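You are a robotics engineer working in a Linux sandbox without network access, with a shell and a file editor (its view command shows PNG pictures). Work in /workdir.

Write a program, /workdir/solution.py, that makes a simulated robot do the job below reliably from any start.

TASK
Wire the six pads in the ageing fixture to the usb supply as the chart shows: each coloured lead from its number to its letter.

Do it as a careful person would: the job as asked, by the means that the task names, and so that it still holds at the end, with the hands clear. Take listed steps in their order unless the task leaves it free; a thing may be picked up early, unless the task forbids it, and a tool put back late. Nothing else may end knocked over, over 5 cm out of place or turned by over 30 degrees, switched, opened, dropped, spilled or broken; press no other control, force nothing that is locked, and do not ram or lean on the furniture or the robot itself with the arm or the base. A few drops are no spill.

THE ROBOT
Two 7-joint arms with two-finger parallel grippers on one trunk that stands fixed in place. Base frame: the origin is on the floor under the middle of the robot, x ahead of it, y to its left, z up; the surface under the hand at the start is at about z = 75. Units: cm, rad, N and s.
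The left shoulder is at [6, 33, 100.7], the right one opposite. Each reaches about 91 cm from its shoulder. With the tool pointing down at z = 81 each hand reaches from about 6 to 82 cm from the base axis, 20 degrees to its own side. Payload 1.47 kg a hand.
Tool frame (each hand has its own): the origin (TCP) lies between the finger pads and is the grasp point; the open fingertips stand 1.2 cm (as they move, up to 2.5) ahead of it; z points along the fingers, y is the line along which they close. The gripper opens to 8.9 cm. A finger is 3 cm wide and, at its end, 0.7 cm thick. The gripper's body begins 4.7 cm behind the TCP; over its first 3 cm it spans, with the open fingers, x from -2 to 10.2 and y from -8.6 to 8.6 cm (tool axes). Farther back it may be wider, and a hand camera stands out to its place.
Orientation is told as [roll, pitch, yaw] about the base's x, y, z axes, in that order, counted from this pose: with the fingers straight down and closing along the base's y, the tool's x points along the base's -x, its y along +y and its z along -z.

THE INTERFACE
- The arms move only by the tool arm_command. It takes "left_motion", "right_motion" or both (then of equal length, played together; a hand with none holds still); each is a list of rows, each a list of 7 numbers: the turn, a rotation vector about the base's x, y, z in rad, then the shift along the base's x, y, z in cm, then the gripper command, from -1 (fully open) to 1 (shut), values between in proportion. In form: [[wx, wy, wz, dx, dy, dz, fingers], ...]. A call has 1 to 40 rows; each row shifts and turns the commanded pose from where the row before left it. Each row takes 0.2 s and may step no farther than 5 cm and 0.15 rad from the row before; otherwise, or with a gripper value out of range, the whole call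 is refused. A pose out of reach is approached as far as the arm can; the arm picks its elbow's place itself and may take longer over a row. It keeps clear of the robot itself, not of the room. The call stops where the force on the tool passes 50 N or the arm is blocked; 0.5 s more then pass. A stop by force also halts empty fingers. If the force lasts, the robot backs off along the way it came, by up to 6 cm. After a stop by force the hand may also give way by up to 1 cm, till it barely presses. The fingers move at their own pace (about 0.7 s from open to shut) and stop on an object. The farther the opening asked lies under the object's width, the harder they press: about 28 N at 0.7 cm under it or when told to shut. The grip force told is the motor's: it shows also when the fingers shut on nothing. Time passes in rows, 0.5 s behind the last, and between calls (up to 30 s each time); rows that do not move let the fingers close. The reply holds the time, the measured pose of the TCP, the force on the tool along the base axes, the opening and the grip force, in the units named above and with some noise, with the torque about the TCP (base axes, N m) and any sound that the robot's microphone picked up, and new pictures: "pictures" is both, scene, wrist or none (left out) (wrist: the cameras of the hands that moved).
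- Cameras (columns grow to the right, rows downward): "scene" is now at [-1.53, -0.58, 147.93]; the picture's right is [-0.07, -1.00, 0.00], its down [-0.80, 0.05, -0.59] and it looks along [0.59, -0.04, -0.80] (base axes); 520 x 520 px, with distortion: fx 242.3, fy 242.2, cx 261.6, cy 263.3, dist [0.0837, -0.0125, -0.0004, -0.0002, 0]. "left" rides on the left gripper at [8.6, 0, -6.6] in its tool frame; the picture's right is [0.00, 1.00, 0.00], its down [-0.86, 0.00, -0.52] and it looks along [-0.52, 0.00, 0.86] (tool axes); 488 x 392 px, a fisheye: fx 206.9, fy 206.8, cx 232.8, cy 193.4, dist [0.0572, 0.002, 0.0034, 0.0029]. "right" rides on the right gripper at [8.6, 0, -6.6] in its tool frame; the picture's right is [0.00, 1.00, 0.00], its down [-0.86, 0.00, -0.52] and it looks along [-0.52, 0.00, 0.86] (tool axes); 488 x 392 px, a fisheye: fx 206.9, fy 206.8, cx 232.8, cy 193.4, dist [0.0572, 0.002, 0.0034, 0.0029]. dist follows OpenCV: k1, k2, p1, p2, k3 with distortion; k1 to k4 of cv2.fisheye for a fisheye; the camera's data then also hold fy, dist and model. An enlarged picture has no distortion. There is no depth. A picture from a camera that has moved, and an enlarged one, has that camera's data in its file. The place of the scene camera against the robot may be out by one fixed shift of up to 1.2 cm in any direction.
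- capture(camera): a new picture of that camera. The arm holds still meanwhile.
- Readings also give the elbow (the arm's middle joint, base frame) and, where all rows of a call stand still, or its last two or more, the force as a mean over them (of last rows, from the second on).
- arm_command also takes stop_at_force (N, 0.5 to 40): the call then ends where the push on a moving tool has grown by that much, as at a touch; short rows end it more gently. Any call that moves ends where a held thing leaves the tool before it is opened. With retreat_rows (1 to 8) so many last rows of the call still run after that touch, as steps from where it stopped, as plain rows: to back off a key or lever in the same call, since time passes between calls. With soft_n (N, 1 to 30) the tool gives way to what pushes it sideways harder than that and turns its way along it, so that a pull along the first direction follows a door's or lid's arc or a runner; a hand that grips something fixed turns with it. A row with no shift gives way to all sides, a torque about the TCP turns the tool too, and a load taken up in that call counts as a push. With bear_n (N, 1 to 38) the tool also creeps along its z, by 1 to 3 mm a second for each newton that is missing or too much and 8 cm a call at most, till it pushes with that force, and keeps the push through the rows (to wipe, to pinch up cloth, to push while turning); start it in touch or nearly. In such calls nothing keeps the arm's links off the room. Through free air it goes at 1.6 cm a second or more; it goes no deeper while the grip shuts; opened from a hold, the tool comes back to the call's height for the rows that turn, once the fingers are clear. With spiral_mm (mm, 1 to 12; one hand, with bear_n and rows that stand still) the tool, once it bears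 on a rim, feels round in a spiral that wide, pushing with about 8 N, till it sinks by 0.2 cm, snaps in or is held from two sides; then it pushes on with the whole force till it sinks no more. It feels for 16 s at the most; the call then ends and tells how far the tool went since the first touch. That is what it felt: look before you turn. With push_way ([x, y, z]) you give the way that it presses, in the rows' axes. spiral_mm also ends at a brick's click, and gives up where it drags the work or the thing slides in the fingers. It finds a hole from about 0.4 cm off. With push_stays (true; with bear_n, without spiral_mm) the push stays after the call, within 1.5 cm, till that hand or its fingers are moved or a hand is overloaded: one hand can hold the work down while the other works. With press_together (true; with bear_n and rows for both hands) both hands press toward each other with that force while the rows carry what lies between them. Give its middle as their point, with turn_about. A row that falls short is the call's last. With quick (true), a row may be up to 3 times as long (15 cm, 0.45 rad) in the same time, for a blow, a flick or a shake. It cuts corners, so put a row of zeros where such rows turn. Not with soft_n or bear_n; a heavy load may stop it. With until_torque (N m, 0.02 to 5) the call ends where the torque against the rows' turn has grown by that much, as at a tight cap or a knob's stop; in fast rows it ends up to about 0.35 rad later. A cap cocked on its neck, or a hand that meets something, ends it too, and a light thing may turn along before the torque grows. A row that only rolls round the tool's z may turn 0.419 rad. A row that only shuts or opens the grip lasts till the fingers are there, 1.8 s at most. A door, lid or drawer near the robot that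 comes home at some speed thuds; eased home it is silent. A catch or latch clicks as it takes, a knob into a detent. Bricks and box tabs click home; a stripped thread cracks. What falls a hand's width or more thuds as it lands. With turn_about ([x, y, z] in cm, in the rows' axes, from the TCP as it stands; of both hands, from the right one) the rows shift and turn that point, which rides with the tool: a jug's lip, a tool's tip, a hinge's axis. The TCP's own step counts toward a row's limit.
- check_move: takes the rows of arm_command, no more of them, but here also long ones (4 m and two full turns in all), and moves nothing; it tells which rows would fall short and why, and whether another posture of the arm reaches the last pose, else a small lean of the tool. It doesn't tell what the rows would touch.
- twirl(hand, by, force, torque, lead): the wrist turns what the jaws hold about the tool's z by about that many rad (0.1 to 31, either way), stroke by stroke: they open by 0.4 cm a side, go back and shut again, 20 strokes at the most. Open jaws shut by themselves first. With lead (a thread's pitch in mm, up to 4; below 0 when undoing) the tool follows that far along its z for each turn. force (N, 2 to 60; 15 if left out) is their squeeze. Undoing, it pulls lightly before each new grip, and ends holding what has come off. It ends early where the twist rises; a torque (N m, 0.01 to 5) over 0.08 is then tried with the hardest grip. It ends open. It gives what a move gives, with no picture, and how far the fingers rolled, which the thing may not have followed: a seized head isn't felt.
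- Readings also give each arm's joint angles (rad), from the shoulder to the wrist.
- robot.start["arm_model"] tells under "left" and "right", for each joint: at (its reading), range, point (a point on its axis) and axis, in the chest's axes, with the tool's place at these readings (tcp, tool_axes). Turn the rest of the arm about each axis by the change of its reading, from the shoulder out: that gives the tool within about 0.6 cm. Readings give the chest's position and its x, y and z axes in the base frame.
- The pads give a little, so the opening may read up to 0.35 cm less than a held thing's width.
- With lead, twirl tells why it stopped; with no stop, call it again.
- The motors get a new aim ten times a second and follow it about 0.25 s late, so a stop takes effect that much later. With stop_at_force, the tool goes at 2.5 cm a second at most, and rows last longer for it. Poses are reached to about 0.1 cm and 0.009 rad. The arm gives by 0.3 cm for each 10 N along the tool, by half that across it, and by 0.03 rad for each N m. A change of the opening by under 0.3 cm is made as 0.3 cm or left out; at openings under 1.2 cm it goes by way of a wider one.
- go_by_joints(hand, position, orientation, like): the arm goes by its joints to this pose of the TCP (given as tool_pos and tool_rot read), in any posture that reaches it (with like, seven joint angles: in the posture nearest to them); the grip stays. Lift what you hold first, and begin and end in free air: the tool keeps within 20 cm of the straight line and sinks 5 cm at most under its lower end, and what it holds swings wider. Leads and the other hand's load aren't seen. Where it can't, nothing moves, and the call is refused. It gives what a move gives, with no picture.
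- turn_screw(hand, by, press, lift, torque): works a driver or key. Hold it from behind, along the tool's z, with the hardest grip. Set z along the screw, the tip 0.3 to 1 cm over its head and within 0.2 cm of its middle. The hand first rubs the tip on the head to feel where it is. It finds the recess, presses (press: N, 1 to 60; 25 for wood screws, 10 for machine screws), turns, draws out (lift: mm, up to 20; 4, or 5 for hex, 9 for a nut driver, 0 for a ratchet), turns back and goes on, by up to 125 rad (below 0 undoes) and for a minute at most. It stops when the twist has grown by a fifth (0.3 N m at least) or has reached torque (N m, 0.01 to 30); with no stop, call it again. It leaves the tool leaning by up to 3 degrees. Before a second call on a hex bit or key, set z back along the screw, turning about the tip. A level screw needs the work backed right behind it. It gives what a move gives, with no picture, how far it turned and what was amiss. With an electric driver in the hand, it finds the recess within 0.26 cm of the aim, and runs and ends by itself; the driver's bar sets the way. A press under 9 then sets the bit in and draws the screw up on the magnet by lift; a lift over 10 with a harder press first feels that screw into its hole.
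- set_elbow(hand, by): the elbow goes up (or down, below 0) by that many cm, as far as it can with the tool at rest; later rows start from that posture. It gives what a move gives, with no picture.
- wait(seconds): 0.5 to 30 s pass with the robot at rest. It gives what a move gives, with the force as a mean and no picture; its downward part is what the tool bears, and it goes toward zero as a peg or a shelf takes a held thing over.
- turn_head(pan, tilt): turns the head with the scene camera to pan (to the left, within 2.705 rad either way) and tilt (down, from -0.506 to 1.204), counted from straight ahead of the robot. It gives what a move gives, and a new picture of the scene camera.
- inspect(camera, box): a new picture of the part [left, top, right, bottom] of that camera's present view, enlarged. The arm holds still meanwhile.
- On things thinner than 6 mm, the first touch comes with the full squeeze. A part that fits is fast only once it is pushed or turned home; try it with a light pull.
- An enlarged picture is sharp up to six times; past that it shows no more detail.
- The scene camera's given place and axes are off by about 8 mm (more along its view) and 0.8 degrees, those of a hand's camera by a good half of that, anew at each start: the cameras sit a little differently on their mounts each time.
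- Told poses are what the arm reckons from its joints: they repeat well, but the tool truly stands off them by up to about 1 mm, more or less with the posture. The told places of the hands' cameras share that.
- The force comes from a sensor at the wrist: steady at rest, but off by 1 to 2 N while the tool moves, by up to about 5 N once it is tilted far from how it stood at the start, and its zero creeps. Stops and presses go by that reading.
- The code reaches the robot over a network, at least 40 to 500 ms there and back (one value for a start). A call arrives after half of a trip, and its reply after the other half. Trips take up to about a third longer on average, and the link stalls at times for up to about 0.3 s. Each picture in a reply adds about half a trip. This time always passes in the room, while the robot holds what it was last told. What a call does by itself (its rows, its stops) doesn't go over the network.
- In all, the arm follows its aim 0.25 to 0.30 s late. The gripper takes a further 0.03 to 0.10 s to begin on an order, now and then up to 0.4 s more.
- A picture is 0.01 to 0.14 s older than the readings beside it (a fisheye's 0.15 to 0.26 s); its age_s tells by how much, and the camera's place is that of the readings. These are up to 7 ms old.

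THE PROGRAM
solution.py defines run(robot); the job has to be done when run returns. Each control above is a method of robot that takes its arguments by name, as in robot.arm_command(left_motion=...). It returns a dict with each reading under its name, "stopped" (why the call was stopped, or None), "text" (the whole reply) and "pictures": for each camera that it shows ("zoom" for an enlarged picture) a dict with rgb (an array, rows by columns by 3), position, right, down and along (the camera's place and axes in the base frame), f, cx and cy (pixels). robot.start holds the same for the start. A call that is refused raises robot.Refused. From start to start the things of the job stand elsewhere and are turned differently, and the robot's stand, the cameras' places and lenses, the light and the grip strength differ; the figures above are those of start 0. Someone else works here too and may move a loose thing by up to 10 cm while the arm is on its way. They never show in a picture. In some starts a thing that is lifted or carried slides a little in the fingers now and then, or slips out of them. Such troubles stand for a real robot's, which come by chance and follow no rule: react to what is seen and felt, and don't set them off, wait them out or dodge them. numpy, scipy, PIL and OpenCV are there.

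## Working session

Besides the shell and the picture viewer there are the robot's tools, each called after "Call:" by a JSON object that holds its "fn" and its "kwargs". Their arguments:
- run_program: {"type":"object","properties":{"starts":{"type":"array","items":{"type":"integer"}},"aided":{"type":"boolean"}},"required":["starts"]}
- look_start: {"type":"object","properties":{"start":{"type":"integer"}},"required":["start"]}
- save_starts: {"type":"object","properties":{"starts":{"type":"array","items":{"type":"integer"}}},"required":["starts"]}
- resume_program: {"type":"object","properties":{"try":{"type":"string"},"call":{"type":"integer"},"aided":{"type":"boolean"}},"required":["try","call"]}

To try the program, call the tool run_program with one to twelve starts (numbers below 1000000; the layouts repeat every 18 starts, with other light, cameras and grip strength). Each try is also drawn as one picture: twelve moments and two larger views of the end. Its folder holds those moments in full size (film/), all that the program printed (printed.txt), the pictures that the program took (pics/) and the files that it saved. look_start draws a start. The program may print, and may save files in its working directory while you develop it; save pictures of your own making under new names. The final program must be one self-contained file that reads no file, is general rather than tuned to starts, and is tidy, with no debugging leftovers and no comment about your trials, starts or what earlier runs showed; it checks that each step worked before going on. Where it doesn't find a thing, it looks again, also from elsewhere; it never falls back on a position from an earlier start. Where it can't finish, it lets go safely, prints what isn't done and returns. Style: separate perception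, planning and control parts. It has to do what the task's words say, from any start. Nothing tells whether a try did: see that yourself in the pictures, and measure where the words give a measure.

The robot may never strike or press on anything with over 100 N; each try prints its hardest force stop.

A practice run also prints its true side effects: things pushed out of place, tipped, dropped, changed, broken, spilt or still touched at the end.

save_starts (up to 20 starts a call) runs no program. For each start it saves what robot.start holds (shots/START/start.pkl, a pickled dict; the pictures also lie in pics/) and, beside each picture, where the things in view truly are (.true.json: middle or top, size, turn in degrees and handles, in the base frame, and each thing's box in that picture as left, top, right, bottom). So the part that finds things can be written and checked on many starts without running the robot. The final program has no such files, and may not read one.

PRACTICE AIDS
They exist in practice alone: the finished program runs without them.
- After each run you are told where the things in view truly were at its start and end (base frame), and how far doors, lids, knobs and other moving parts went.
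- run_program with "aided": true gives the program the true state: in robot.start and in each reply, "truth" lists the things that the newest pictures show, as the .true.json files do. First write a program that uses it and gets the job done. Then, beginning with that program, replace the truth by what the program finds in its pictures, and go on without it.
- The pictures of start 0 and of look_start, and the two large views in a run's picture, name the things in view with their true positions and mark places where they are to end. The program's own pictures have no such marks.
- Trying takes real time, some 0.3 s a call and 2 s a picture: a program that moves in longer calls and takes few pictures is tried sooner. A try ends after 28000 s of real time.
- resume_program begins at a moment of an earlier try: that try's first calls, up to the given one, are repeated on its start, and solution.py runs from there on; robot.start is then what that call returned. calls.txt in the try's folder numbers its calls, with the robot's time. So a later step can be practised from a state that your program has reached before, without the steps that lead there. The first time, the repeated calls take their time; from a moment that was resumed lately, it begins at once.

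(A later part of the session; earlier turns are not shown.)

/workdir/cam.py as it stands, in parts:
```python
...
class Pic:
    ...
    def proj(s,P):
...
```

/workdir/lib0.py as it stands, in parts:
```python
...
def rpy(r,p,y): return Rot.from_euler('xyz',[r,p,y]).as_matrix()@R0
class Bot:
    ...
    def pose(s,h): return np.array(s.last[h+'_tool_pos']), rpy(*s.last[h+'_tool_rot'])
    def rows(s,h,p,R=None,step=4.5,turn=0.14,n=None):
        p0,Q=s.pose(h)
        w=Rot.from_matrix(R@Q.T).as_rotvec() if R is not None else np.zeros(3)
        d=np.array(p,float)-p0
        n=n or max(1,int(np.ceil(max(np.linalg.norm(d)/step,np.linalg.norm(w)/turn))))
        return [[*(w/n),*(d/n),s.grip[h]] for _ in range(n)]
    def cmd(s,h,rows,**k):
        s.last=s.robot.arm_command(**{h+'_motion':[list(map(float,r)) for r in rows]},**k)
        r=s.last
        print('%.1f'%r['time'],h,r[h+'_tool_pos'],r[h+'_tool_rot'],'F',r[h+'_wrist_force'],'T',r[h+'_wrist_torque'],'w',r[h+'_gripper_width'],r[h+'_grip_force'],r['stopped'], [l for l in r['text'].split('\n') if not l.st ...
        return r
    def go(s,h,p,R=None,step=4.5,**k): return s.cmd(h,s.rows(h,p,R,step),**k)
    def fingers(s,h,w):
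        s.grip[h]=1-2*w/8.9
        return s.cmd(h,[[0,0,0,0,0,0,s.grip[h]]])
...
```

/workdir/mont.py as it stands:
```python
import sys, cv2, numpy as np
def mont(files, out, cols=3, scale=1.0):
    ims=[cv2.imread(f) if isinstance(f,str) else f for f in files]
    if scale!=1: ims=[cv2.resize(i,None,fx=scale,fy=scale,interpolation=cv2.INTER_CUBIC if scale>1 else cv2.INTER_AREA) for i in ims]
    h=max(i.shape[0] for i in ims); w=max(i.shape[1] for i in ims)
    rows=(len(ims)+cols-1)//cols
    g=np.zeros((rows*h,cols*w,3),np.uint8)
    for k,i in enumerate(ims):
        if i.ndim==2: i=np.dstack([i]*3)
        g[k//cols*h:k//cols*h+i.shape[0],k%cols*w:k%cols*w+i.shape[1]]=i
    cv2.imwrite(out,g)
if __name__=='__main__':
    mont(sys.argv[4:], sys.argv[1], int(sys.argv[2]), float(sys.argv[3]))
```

Call:
{"fn": "run_program", "kwargs": {"starts": [0]}}

```text
start 0: the program ran to its end; ended at 82 s after 51 calls; force stops 0; side effects: bi red lead small is still touched; picture: runs/004_start0/film.png
truly, at the start (base frame, cm): red test lead middle [50.3, 7.9, 75.2]; wide red plug middle [52.2, -7.4, 75.4], turned -168.0 degrees; small red plug middle [56.3, -6.5, 75.4], turned -168.0 degrees; yellow test lead middle [35.0, -20.1, 75.2]; wide yellow plug middle [37.8, -4.8, 75.4], turned -18.0 degrees; small yellow plug middle [41.8, -6.1, 75.4], turned -18.0 degrees; blue test lead middle [57.2, -34.3, 75.2]; wide blue plug middle [54.6, -19.9, 75.4], turned 18.0 degrees; small blue plug middle [58.6, -18.6, 75.4], turned 18.0 degrees; white test lead middle [53.9, 22.0, 75.2]; wide white plug middle [54.0, 6.5, 75.4], turned -172.0 degrees; small white plug middle [58.2, 7.1, 75.4], turned -172.0 degrees; black test lead middle [37.7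, 21.1, 75.2]; wide black plug middle [39.7, 5.7, 75.4], turned -165.0 degrees; small black plug middle [43.8, 6.8, 75.4], turned -165.0 degrees; orange test lead middle [40.1, -28.9, 75.2]
truly, at the end (base frame, cm): red test lead middle [50.0, -0.2, 76.0]; wide red plug middle [52.1, -7.9, 75.4], turned -150.0 degrees; small red plug middle [58.5, -15.5, 79.1], turned -91.0 degrees; yellow test lead middle [35.0, -20.1, 75.2]; wide yellow plug middle [37.8, -4.8, 75.4], turned -18.0 degrees; small yellow plug middle [41.8, -6.1, 75.4], turned -18.0 degrees; blue test lead middle [57.2, -34.3, 75.2]; wide blue plug middle [54.6, -19.9, 75.4], turned 18.0 degrees; small blue plug middle [58.6, -18.6, 75.4], turned 18.0 degrees; white test lead middle [53.9, 22.0, 75.2]; wide white plug middle [54.1, 6.5, 75.4], turned -172.0 degrees; small white plug middle [58.2, 7.1, 75.4], turned -172.0 degrees; black test lead middle [37.7, 21.1, 75.2]; wide black plug middle [39.7, 5.7, 75.4], turned -165.0 degrees; small black plug middle [43.8, 6.8, 75.4], turned -165.0 degrees; orange test lead middle [40.1, -28.9, 75.2]
low a turn about the tool's z of: [6.283, 0.0]"]
56.5 right [49.98, -25.0, 78.22] [0.0, 0.0, 0.0] F [0.0, 0.0, 0.0] T [-0.01, 0.0, 0.0] w 0.0 21.6 None ["right joints allow a turn about the tool's z of: [6.283, 0.0]"]
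58.8 right [49.97, -25.03, 77.45] [0.002, 0.0, 0.0] F [0.1, 0.1, 0.0] T [-0.03, 0.01, 0.0] w 0.0 21.9 stopped in row 7 (right hand): the force on the tool changed by as much as was asked; the commanded pose now lies on the row's line, as far along as the tool got ["right joints allow a turn about the tool's z of: [6.283, 0.0]", "stopped in row 7 (right hand): the force on the tool changed by as much as was asked; the commanded pose now lies on the row's line, as far along as the tool got"]
60.4 right [49.98, -25.03, 77.45] [0.002, 0.0, 0.0] F [0.0, 0.2, 0.2] T [-0.04, 0.0, 0.0] w 0.0 21.7 None ["right joints allow a turn about the tool's z of: [6.283, 0.0]"]
61.6 right [49.99, -24.96, 78.98] [0.002, -0.002, 0.0] F [-0.2, -0.4, 0.0] T [0.05, -0.04, 0.0] w 0.0 21.7 None ["right joints allow a turn about the tool's z of: [6.283, 0.0]"]
63.0 right [50.0, -24.98, 78.98] [0.002, -0.002, 0.0] F [0.0, -0.2, -0.4] T [0.02, 0.0, -0.01] w 2.39 0.1 None ["right joints allow a turn about the tool's z of: [6.283, 0.0]"]
64.4 right [50.0, -25.02, 85.04] [0.002, -0.002, 0.0] F [0.2, -0.1, -0.1] T [-0.01, 0.03, 0.0] w 2.39 0.1 None ["right joints allow a turn about the tool's z of: [6.109, 0.0]"]
67.5 right [56.19, -6.05, 83.41] [-0.006, 0.002, -1.363] F [0.0, -0.5, 0.1] T [0.06, -0.02, -0.01] w 2.39 0.0 None ["right joints allow a turn about the tool's z of: [4.887, -2.269]"]
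68.8 right [56.23, -5.98, 79.4] [0.004, 0.0, -1.36] F [0.0, -0.2, 0.0] T [0.02, 0.01, 0.0] w 2.39 0.2 None ["right joints allow a turn about the tool's z of: [4.887, -2.269]"]
70.8 right [56.18, -5.99, 77.82] [0.005, 0.0, -1.36] F [-0.2, -0.1, 0.0] T [0.01, -0.03, 0.0] w 2.39 0.1 None ["right joints allow a turn about the tool's z of: [4.887, -2.269]"]
72.5 right [56.16, -6.0, 77.81] [0.005, 0.0, -1.36] F [0.0, 0.1, -0.3] T [-0.02, -0.02, 0.0] w 1.27 27.7 None ["right joints allow a turn about the tool's z of: [4.887, -2.269]"]
75.8 right [56.23, -6.0, 82.44] [-0.002, 0.003, -1.359] F [0.1, 0.1, -0.6] T [-0.03, 0.01, 0.0] w 1.27 27.7 None ["right joints allow a turn about the tool's z of: [4.887, -2.269]"]
80.3 right [57.96, -15.48, 81.48] [0.003, -0.003, -0.003] F [0.2, 0.1, 0.1] T [-0.01, 0.04, 0.0] w 1.31 28.0 None ["right joints allow a turn about the tool's z of: [6.283, -0.873]"]
```

```bash
cd /workdir; cut -c1-130 runs/004_start0/printed.txt | grep -A1 stopped; ls runs/004_start0/pics/*.png; python3 mont.py view/a.png 4 1 $(ls runs/004_start0/pics/*.png | tail -n +4)
```

```text
11.4 right [49.99, -24.95, 76.26] [0.0, 0.0, 0.0] F [0.3, 0.1, 0.2] T [-0.01, 0.04, 0.0] w 8.87 0.0 stopped in row 15 (right hand)
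13.0 right [50.0, -24.95, 76.27] [0.002, 0.0, 0.0] F [0.1, 0.3, 0.1] T [-0.06, 0.01, -0.01] w 8.87 0.1 None ["right joints allow a
--
19.8 right [50.0, -24.92, 77.44] [0.002, 0.0, 0.0] F [-0.3, 0.0, 0.2] T [-0.01, -0.04, 0.0] w 4.01 0.1 stopped in row 8 (right han
21.4 right [50.01, -24.91, 77.44] [0.002, 0.0, 0.0] F [-0.1, -0.1, 0.0] T [0.01, -0.02, 0.0] w 4.01 0.1 None ["right joints allow 
--
27.6 right [50.04, -25.05, 77.52] [0.0, 0.0, 0.0] F [-0.1, 0.0, 0.3] T [-0.01, -0.01, 0.0] w 2.6 0.1 stopped in row 6 (right hand)
29.2 right [50.04, -25.04, 77.52] [0.002, 0.0, 0.0] F [0.1, 0.0, 0.1] T [0.0, 0.02, 0.0] w 2.6 0.2 None ["right joints allow a tur
--
35.5 right [49.94, -24.94, 77.54] [0.0, 0.0, 0.0] F [0.2, 0.0, 0.3] T [-0.01, 0.04, 0.0] w 1.99 0.1 stopped in row 6 (right hand):
37.0 right [49.95, -24.95, 77.54] [0.002, 0.0, 0.0] F [0.2, -0.1, -0.2] T [0.0, 0.03, 0.01] w 1.99 0.0 None ["right joints allow a
--
43.2 right [49.97, -24.93, 77.55] [0.0, 0.0, 0.0] F [-0.1, -0.2, 0.5] T [0.01, 0.0, 0.0] w 1.52 0.0 stopped in row 7 (right hand):
44.8 right [49.98, -24.93, 77.55] [0.002, 0.0, 0.0] F [0.0, -0.1, -0.1] T [0.02, 0.02, 0.0] w 1.52 0.0 None ["right joints allow a
--
50.9 right [49.99, -25.0, 77.53] [0.0, 0.0, 0.0] F [0.2, -0.1, 0.3] T [0.0, 0.04, -0.01] w 1.01 0.0 stopped in row 7 (right hand):
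52.6 right [49.98, -25.01, 77.53] [0.002, 0.0, 0.0] F [0.0, 0.2, 0.1] T [-0.02, 0.02, -0.01] w 1.01 0.1 None ["right joints allow 
--
58.8 right [49.97, -25.03, 77.45] [0.002, 0.0, 0.0] F [0.1, 0.1, 0.0] T [-0.03, 0.01, 0.0] w 0.0 21.9 stopped in row 7 (right hand
60.4 right [49.98, -25.03, 77.45] [0.002, 0.0, 0.0] F [0.0, 0.2, 0.2] T [-0.04, 0.0, 0.0] w 0.0 21.7 None ["right joints allow a t
runs/004_start0/pics/000_left.png
runs/004_start0/pics/000_right.png
runs/004_start0/pics/000_scene.png
runs/004_start0/pics/052_right.png
runs/004_start0/pics/053_right.png
runs/004_start0/pics/056_right.png
runs/004_start0/pics/057_zoom.png
runs/004_start0/pics/059_right.png
runs/004_start0/pics/061_zoom.png
runs/004_start0/pics/062_right.png
runs/004_start0/pics/062_scene.png
runs/004_start0/pics/063_right.png
runs/004_start0/pics/064_zoom.png
```

View /workdir/view/a.png

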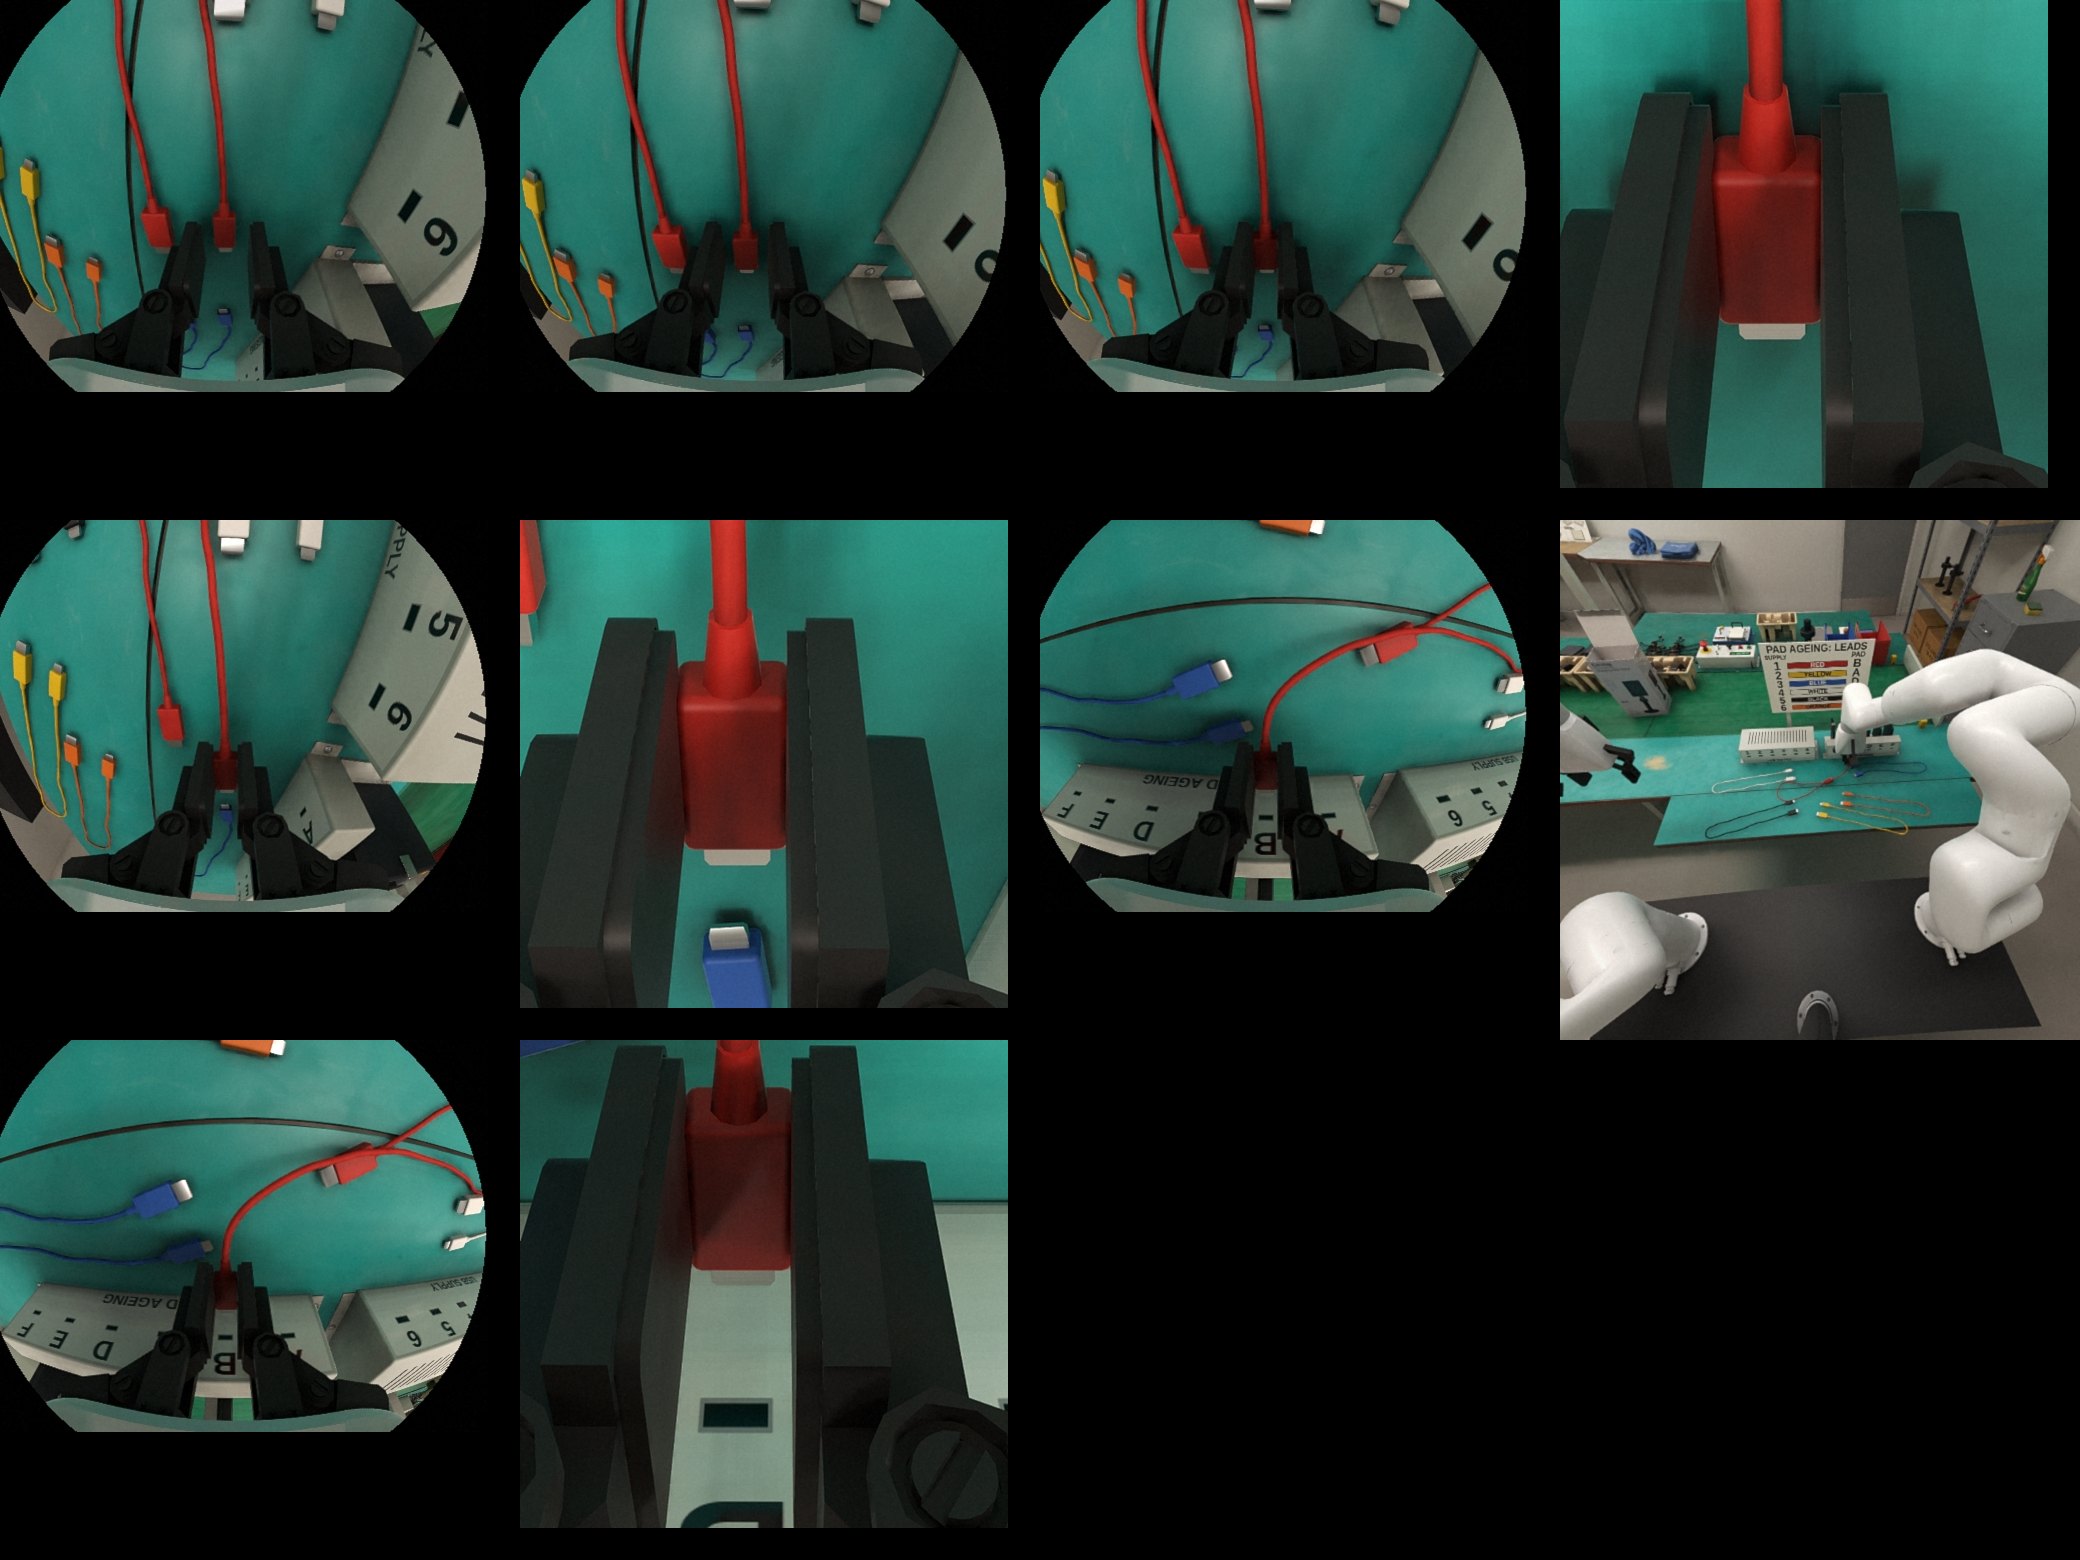

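```bash
cd /workdir; cat cam.py lib0.py > solution.py; cat >> solution.py <<'EOF'
def run(robot):
    b=Bot(robot); b.grip['right']=1
    b.last=robot.wait(seconds=0.5)
    h='right'
    def zoom(): robot.inspect(camera=h,box=[190,235,271,300])
    b.go(h,[60,-15.55,81.4],rpy(0,0,0))
    zoom()
    for i in range(16):
        r=b.cmd(h,[[0,0,0,0.1,0,0,1]]*2+[[0,0,0,0,0,0,1]]*2)
        if i%2==1: zoom()
        if abs(r[h+'_wrist_force'][0])>15: break
    zoom()
EOF
```

```text
(no output)
```

Call:
{"fn": "resume_program", "kwargs": {"try": "004_start0", "call": 51}}

```text
start 0: the program ran to its end; ended at 106 s after 17 calls; force stops 0; side effects: bi red lead small is still touched; picture: runs/005_start0/film.png
truly, at the start (base frame, cm): red test lead middle [50.3, 7.9, 75.2]; wide red plug middle [52.2, -7.4, 75.4], turned -168.0 degrees; small red plug middle [56.3, -6.5, 75.4], turned -168.0 degrees; yellow test lead middle [35.0, -20.1, 75.2]; wide yellow plug middle [37.8, -4.8, 75.4], turned -18.0 degrees; small yellow plug middle [41.8, -6.1, 75.4], turned -18.0 degrees; blue test lead middle [57.2, -34.3, 75.2]; wide blue plug middle [54.6, -19.9, 75.4], turned 18.0 degrees; small blue plug middle [58.6, -18.6, 75.4], turned 18.0 degrees; white test lead middle [53.9, 22.0, 75.2]; wide white plug middle [54.0, 6.5, 75.4], turned -172.0 degrees; small white plug middle [58.2, 7.1, 75.4], turned -172.0 degrees; black test lead middle [37.7, 21.1, 75.2]; wide black plug middle [39.7, 5.7, 75.4], turned -165.0 degrees; small black plug middle [43.8, 6.8, 75.4], turned -165.0 degrees; orange test lead middle [40.1, -28.9, 75.2]
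truly, at the end (base frame, cm): red test lead middle [50.9, -0.4, 75.9]; wide red plug middle [52.1, -7.9, 75.4], turned -150.0 degrees; small red plug middle [61.5, -15.5, 78.8], turned -90.0 degrees; yellow test lead middle [35.0, -20.1, 75.2]; wide yellow plug middle [37.8, -4.8, 75.4], turned -18.0 degrees; small yellow plug middle [41.8, -6.1, 75.4], turned -18.0 degrees; blue test lead middle [57.2, -34.3, 75.2]; wide blue plug middle [54.6, -19.9, 75.4], turned 18.0 degrees; small blue plug middle [58.6, -18.6, 75.4], turned 18.0 degrees; white test lead middle [53.9, 22.0, 75.2]; wide white plug middle [54.1, 6.5, 75.4], turned -172.0 degrees; small white plug middle [58.2, 7.1, 75.4], turned -172.0 degrees; black test lead middle [37.7, 21.1, 75.2]; wide black plug middle [39.7, 5.7, 75.4], turned -165.0 degrees; small black plug middle [43.8, 6.8, 75.4], turned -165.0 degrees; orange test lead middle [40.1, -28.9, 75.2]
84.9 right [60.08, -15.56, 81.42] [0.003, -0.002, 0.003] F [-0.3, -0.1, 0.1] T [0.01, -0.03, 0.0] w 1.31 27.5 None ["right joints allow a turn about the tool's z of: [6.283, -0.873]"]
87.5 right [60.27, -15.56, 81.42] [0.002, 0.0, 0.003] F [0.2, 0.0, 0.0] T [0.0, 0.05, -0.01] w 1.31 27.7 None ["right joints allow a turn about the tool's z of: [6.283, -0.873]"]
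89.3 right [60.49, -15.53, 81.42] [0.002, 0.0, 0.003] F [0.2, -0.3, -0.2] T [0.05, 0.03, -0.02] w 1.31 27.8 None ["right joints allow a turn about the tool's z of: [6.283, -0.698]"]
91.9 right [60.67, -15.55, 81.42] [0.002, 0.0, 0.003] F [0.4, 0.0, -0.4] T [0.01, 0.06, -0.01] w 1.31 27.8 None ["right joints allow a turn about the tool's z of: [6.283, -0.698]"]
93.8 right [60.87, -15.55, 81.42] [0.002, 0.0, 0.003] F [0.2, 0.1, -0.3] T [-0.01, 0.03, 0.0] w 1.27 27.7 None ["right joints allow a turn about the tool's z of: [6.283, -0.698]"]
96.3 right [60.96, -15.52, 81.44] [0.002, 0.004, 0.004] F [-2.6, -0.1, 0.7] T [-0.04, 0.09, -0.03] w 1.27 27.8 None ["right joints allow a turn about the tool's z of: [6.283, -0.698]"]
98.1 right [60.98, -15.5, 81.39] [0.002, 0.009, 0.003] F [-6.6, -0.7, 1.9] T [0.0, 0.12, -0.05] w 1.27 28.0 None ["right joints allow a turn about the tool's z of: [6.283, -0.698]"]
100.7 right [61.0, -15.48, 81.3] [0.0, 0.014, 0.003] F [-9.4, -1.1, 2.1] T [0.03, 0.19, -0.06] w 1.27 27.8 None ["right joints allow a turn about the tool's z of: [6.283, -0.698]"]
102.5 right [61.01, -15.47, 81.28] [0.001, 0.019, 0.004] F [-14.4, -1.8, 4.5] T [-0.01, 0.28, -0.08] w 1.27 27.8 None ["right joints allow a turn about the tool's z of: [6.283, -0.698]"]
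105.1 right [61.02, -15.45, 81.24] [-0.002, 0.023, 0.003] F [-19.4, -2.1, 5.8] T [-0.04, 0.29, -0.1] w 1.31 27.7 None ["right joints allow a turn about the tool's z of: [6.283, -0.698]"]
```

```bash
cd /workdir; ls runs/005_start0/pics/*.png; python3 mont.py view/a.png 4 1 $(ls runs/005_start0/pics/*zoom.png | tail -n 7)
```

```text
runs/005_start0/pics/065_zoom.png
runs/005_start0/pics/069_zoom.png
runs/005_start0/pics/073_zoom.png
runs/005_start0/pics/077_zoom.png
runs/005_start0/pics/080_zoom.png
runs/005_start0/pics/084_zoom.png
runs/005_start0/pics/086_zoom.png
```

View /workdir/view/a.png

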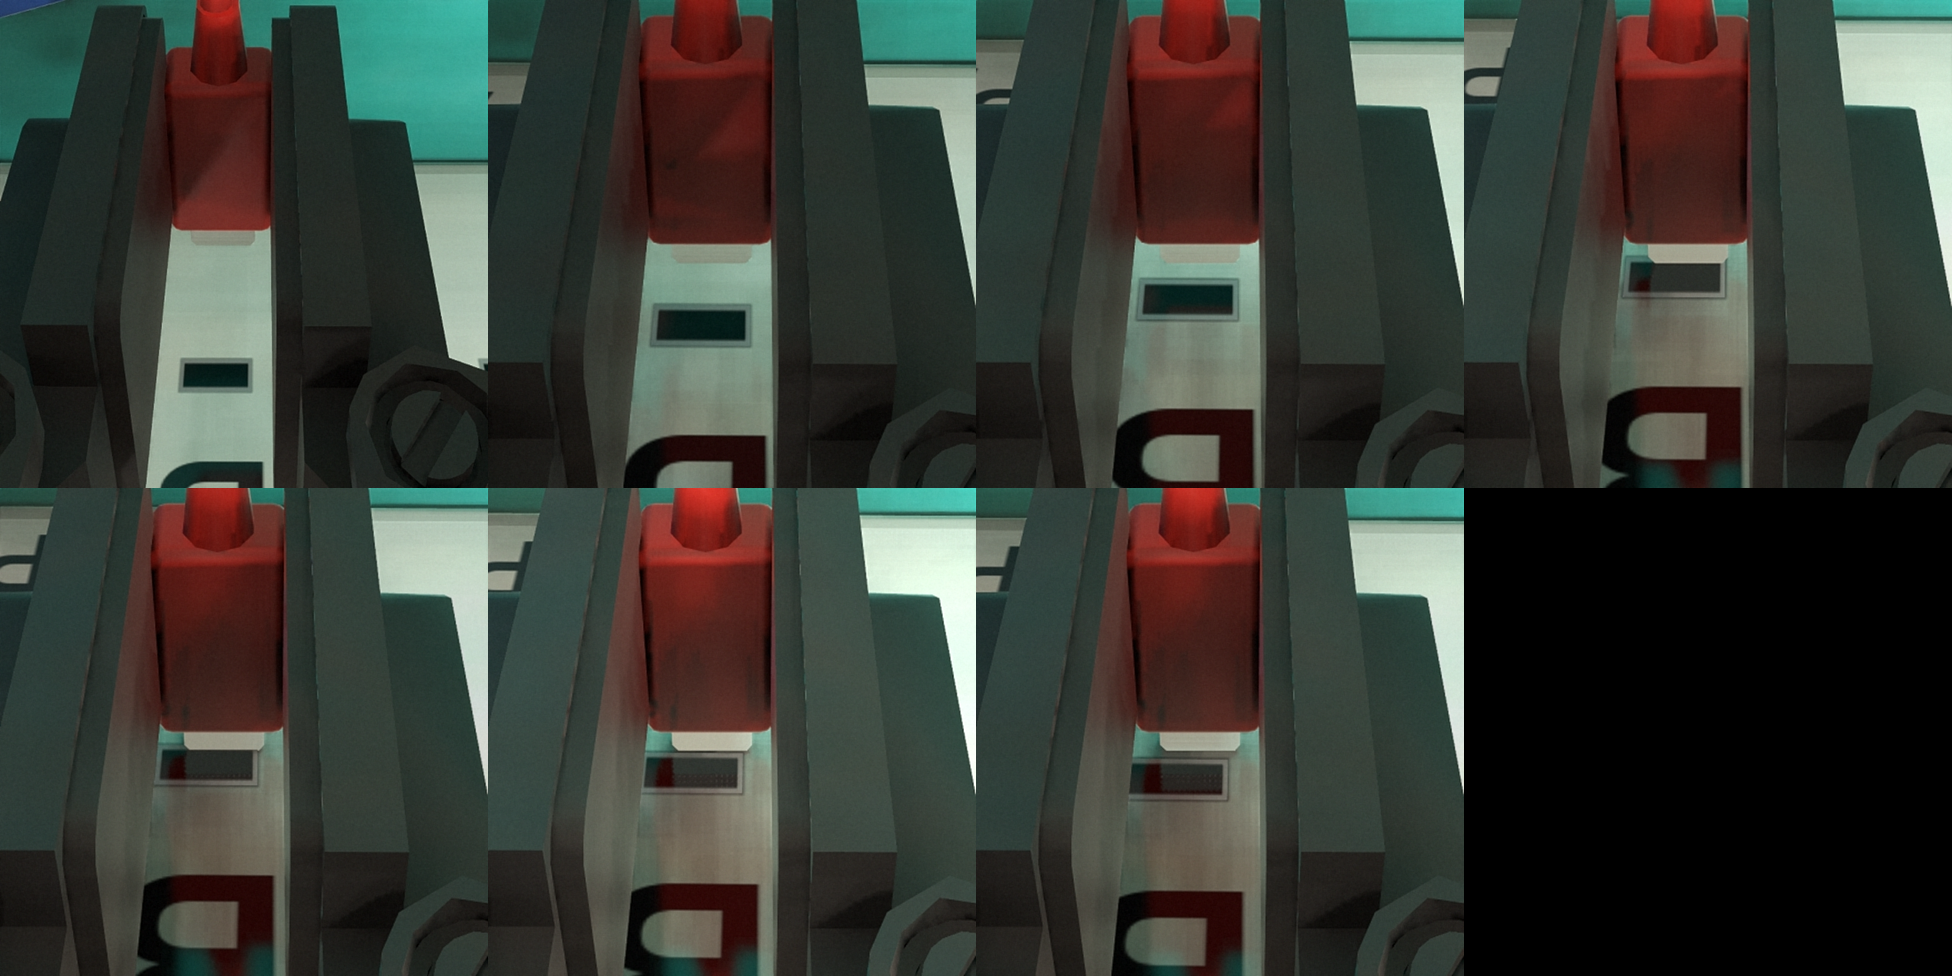

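```bash
cd /workdir; cat cam.py lib0.py > solution.py; cat >> solution.py <<'EOF'
def run(robot):
    b=Bot(robot); b.grip['right']=1
    b.last=robot.wait(seconds=0.5)
    h='right'
    def zoom(): robot.inspect(camera=h,box=[190,225,271,300])
    b.go(h,[60.3,-15.64,81.74],rpy(0,0,0))
    zoom()
    for i in range(16):
        r=b.cmd(h,[[0,0,0,0.1,0,0,1]]*2+[[0,0,0,0,0,0,1]]*2)
        if i%2==1: zoom()
        if abs(r[h+'_wrist_force'][0])>22: break
    zoom()
    b.cmd(h,[[0,0,0,-0.2,0,0,1]]*4+[[0,0,0,0,0,0,1]]*2)
    for i in range(4):
        r=b.cmd(h,[[0,0,0,-0.1,0,0,1]]+[[0,0,0,0,0,0,1]]*2)
        if r[h+'_wrist_force'][0]>2: break
    b.fingers(h,2.4)
    zoom()
    b.go(h,b.pose(h)[0]+[0,0,4])
    b.go(h,b.pose(h)[0]+[-3,0,0],pictures='both')
EOF
```

```text
(no output)
```

Call:
{"fn": "resume_program", "kwargs": {"try": "004_start0", "call": 51}}

```text
start 0: the program ran to its end; ended at 128 s after 30 calls; force stops 0; side effects: none; picture: runs/006_start0/film.png
truly, at the start (base frame, cm): red test lead middle [50.3, 7.9, 75.2]; wide red plug middle [52.2, -7.4, 75.4], turned -168.0 degrees; small red plug middle [56.3, -6.5, 75.4], turned -168.0 degrees; yellow test lead middle [35.0, -20.1, 75.2]; wide yellow plug middle [37.8, -4.8, 75.4], turned -18.0 degrees; small yellow plug middle [41.8, -6.1, 75.4], turned -18.0 degrees; blue test lead middle [57.2, -34.3, 75.2]; wide blue plug middle [54.6, -19.9, 75.4], turned 18.0 degrees; small blue plug middle [58.6, -18.6, 75.4], turned 18.0 degrees; white test lead middle [53.9, 22.0, 75.2]; wide white plug middle [54.0, 6.5, 75.4], turned -172.0 degrees; small white plug middle [58.2, 7.1, 75.4], turned -172.0 degrees; black test lead middle [37.7, 21.1, 75.2]; wide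 black plug middle [39.7, 5.7, 75.4], turned -165.0 degrees; small black plug middle [43.8, 6.8, 75.4], turned -165.0 degrees; orange test lead middle [40.1, -28.9, 75.2]
truly, at the end (base frame, cm): red test lead middle [51.1, -0.5, 76.0]; wide red plug middle [52.1, -7.9, 75.4], turned -149.0 degrees; small red plug middle [62.1, -15.7, 79.2], turned -90.0 degrees; yellow test lead middle [35.0, -20.1, 75.2]; wide yellow plug middle [37.8, -4.8, 75.4], turned -18.0 degrees; small yellow plug middle [41.8, -6.1, 75.4], turned -18.0 degrees; blue test lead middle [57.2, -34.3, 75.2]; wide blue plug middle [54.6, -19.9, 75.4], turned 18.0 degrees; small blue plug middle [58.6, -18.6, 75.4], turned 18.0 degrees; white test lead middle [53.9, 22.0, 75.2]; wide white plug middle [54.1, 6.5, 75.4], turned -172.0 degrees; small white plug middle [58.2, 7.1, 75.4], turned -172.0 degrees; black test lead middle [37.7, 21.1, 75.2]; wide black plug middle [39.7, 5.7, 75.4], turned -165.0 degrees; small black plug middle [43.8, 6.8, 75.4], turned -165.0 degrees; orange test lead middle [40.1, -28.9, 75.2]
-0.03] w 1.27 27.9 None ["right joints allow a turn about the tool's z of: [6.283, -0.698]"]
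100.7 right [61.25, -15.64, 81.66] [0.0, 0.016, 0.003] F [-12.3, -1.6, 1.5] T [-0.01, 0.27, -0.03] w 1.27 27.5 None ["right joints allow a turn about the tool's z of: [6.283, -0.698]"]
102.5 right [61.36, -15.65, 81.65] [0.0, 0.017, 0.004] F [-14.6, -1.6, 2.6] T [-0.02, 0.33, -0.05] w 1.27 27.6 None ["right joints allow a turn about the tool's z of: [6.283, -0.698]"]
105.0 right [61.67, -15.66, 81.64] [0.002, 0.014, 0.004] F [-12.1, -0.8, 2.0] T [-0.04, 0.24, -0.03] w 1.27 28.1 None ["right joints allow a turn about the tool's z of: [6.283, -0.698]", 'heard: snap']
106.9 right [61.69, -15.66, 81.65] [0.0, 0.019, 0.004] F [-16.2, -1.5, 4.0] T [-0.05, 0.32, -0.05] w 1.27 27.5 None ["right joints allow a turn about the tool's z of: [6.283, -0.698]"]
109.4 right [61.72, -15.65, 81.66] [-0.002, 0.024, 0.002] F [-21.3, -3.3, 5.9] T [-0.08, 0.42, -0.08] w 1.27 28.2 None ["right joints allow a turn about the tool's z of: [6.283, -0.698]"]
111.2 right [61.83, -15.65, 81.58] [-0.002, 0.028, 0.002] F [-22.7, -3.5, 5.6] T [-0.08, 0.44, -0.08] w 1.31 27.7 None ["right joints allow a turn about the tool's z of: [6.283, -0.698]"]
114.8 right [61.78, -15.67, 81.55] [0.002, 0.009, 0.004] F [-4.0, 0.2, -2.8] T [0.04, 0.2, 0.0] w 1.27 28.0 None ["right joints allow a turn about the tool's z of: [6.283, -0.698]"]
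116.4 right [61.8, -15.67, 81.56] [0.002, 0.007, 0.004] F [-2.2, 0.7, -4.4] T [0.01, 0.19, 0.0] w 1.27 28.0 None ["right joints allow a turn about the tool's z of: [6.283, -0.698]"]
118.0 right [61.8, -15.67, 81.55] [0.003, 0.005, 0.004] F [0.4, 0.5, -6.0] T [0.06, 0.13, 0.01] w 1.27 28.0 None ["right joints allow a turn about the tool's z of: [6.283, -0.698]"]
119.6 right [61.79, -15.67, 81.55] [0.003, 0.002, 0.003] F [3.0, 0.7, -7.0] T [0.06, 0.11, 0.01] w 1.27 27.7 None ["right joints allow a turn about the tool's z of: [6.283, -0.698]"]
122.1 right [61.8, -15.67, 81.57] [0.003, 0.002, 0.002] F [0.3, 0.1, -0.2] T [-0.03, 0.05, 0.0] w 2.39 0.0 None ["right joints allow a turn about the tool's z of: [6.283, -0.698]"]
124.9 right [61.67, -15.67, 85.71] [0.002, 0.002, 0.002] F [0.4, 0.1, -0.3] T [-0.02, 0.06, -0.01] w 2.39 0.1 None ["right joints allow a turn about the tool's z of: [6.283, -0.349]"]
126.8 right [58.65, -15.62, 85.69] [0.002, 0.002, 0.003] F [0.4, 0.0, -0.1] T [0.0, 0.05, 0.0] w 2.39 0.1 None ["right joints allow a turn about the tool's z of: [6.283, -0.349]"]
```

```bash
cd /workdir; sed 's/\["right joints[^"]*"//' runs/006_start0/printed.txt; python3 mont.py view/a.png 4 1 $(ls runs/006_start0/pics/*.png | tail -n 11)
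```

```text
84.9 right [60.33, -15.59, 81.75] [0.004, -0.002, 0.004] F [-0.3, 0.1, -0.1] T [0.0, -0.03, -0.01] w 1.31 27.6 None ]
87.5 right [60.58, -15.64, 81.7] [0.002, 0.0, 0.004] F [0.2, 0.0, -0.2] T [0.01, 0.05, -0.01] w 1.31 27.6 None ]
89.4 right [60.76, -15.63, 81.69] [0.002, 0.0, 0.004] F [0.0, 0.1, -0.2] T [0.0, 0.0, -0.01] w 1.31 28.3 None ]
91.9 right [60.91, -15.63, 81.64] [0.002, 0.004, 0.003] F [-1.5, 0.2, -2.0] T [-0.01, 0.11, -0.01] w 1.31 28.1 None ]
93.8 right [61.03, -15.67, 81.65] [0.002, 0.007, 0.004] F [-4.0, -0.2, -2.1] T [0.03, 0.11, 0.0] w 1.27 27.7 None ]
96.3 right [61.08, -15.66, 81.65] [0.002, 0.009, 0.004] F [-5.9, 0.0, -0.9] T [-0.04, 0.2, -0.02] w 1.27 28.1 None ]
98.1 right [61.15, -15.64, 81.65] [0.002, 0.014, 0.003] F [-10.8, -0.9, 1.0] T [-0.03, 0.25, -0.03] w 1.27 27.9 None ]
100.7 right [61.25, -15.64, 81.66] [0.0, 0.016, 0.003] F [-12.3, -1.6, 1.5] T [-0.01, 0.27, -0.03] w 1.27 27.5 None ]
102.5 right [61.36, -15.65, 81.65] [0.0, 0.017, 0.004] F [-14.6, -1.6, 2.6] T [-0.02, 0.33, -0.05] w 1.27 27.6 None ]
105.0 right [61.67, -15.66, 81.64] [0.002, 0.014, 0.004] F [-12.1, -0.8, 2.0] T [-0.04, 0.24, -0.03] w 1.27 28.1 None , 'heard: snap']
106.9 right [61.69, -15.66, 81.65] [0.0, 0.019, 0.004] F [-16.2, -1.5, 4.0] T [-0.05, 0.32, -0.05] w 1.27 27.5 None ]
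109.4 right [61.72, -15.65, 81.66] [-0.002, 0.024, 0.002] F [-21.3, -3.3, 5.9] T [-0.08, 0.42, -0.08] w 1.27 28.2 None ]
111.2 right [61.83, -15.65, 81.58] [-0.002, 0.028, 0.002] F [-22.7, -3.5, 5.6] T [-0.08, 0.44, -0.08] w 1.31 27.7 None ]
114.8 right [61.78, -15.67, 81.55] [0.002, 0.009, 0.004] F [-4.0, 0.2, -2.8] T [0.04, 0.2, 0.0] w 1.27 28.0 None ]
116.4 right [61.8, -15.67, 81.56] [0.002, 0.007, 0.004] F [-2.2, 0.7, -4.4] T [0.01, 0.19, 0.0] w 1.27 28.0 None ]
118.0 right [61.8, -15.67, 81.55] [0.003, 0.005, 0.004] F [0.4, 0.5, -6.0] T [0.06, 0.13, 0.01] w 1.27 28.0 None ]
119.6 right [61.79, -15.67, 81.55] [0.003, 0.002, 0.003] F [3.0, 0.7, -7.0] T [0.06, 0.11, 0.01] w 1.27 27.7 None ]
122.1 right [61.8, -15.67, 81.57] [0.003, 0.002, 0.002] F [0.3, 0.1, -0.2] T [-0.03, 0.05, 0.0] w 2.39 0.0 None ]
124.9 right [61.67, -15.67, 85.71] [0.002, 0.002, 0.002] F [0.4, 0.1, -0.3] T [-0.02, 0.06, -0.01] w 2.39 0.1 None ]
126.8 right [58.65, -15.62, 85.69] [0.002, 0.002, 0.003] F [0.4, 0.0, -0.1] T [0.0, 0.05, 0.0] w 2.39 0.1 None ]
```

View /workdir/view/a.png

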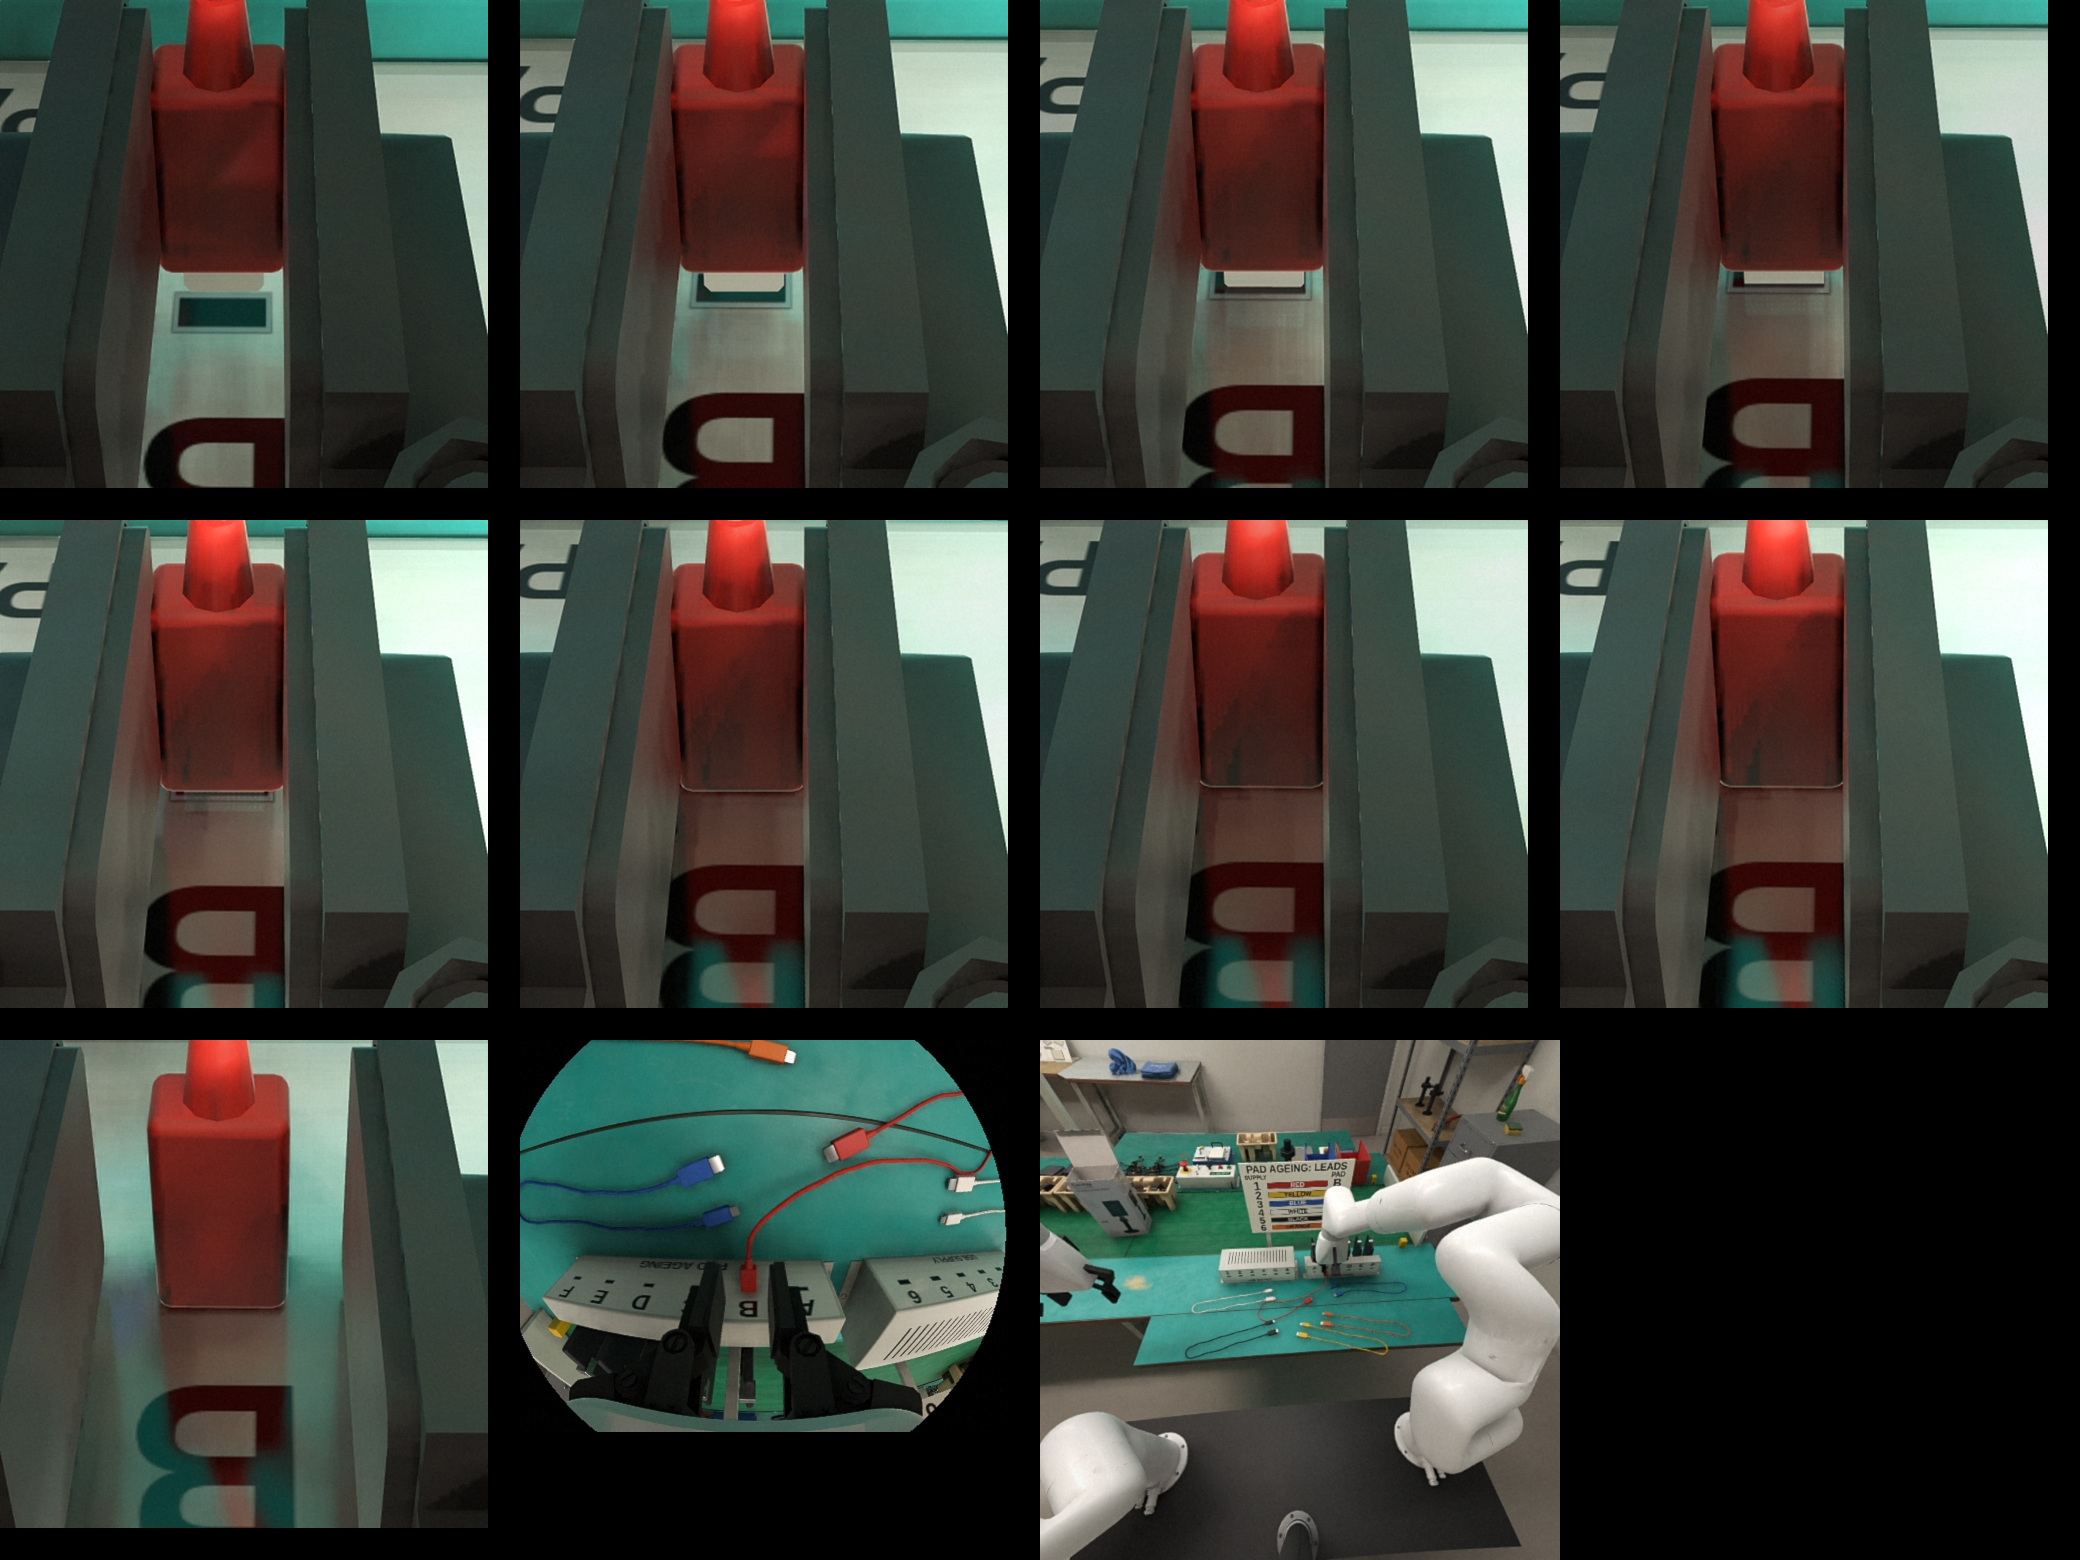

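```bash
cd /workdir; cat cam.py lib0.py > solution.py; cat >> solution.py <<'EOF'
def run(robot):
    b=Bot(robot)
    L=b.rows('left',[28,52,105],rpy(0,0,0.3),n=16); R=b.rows('right',[28,-52,105],rpy(0,0,-0.3),n=16)
    b.last=robot.arm_command(left_motion=[list(map(float,r)) for r in L],right_motion=[list(map(float,r)) for r in R],pictures='scene')
    print(b.last['text'])
    sc=Pic(b.last['pictures']['scene'])
    def z(P,half):
        c=sc.proj(P); robot.inspect(camera='scene',box=[int(c[0]-half),int(c[1]-half),int(c[0]+half),int(c[1]+half)])
    z([70,-5,80],115)
    z([52,18,75],65)
    z([52,-22,75],65)
    print(robot.check_move(left_motion=[[0,0,0,34,-52,-23,-1],[0,0,0,0,-10,0,-1],[0,0,0,0,-10,0,-1],[0,0,-1.5,-10,20,0,-1]]))
EOF
```

```text
(no output)
```

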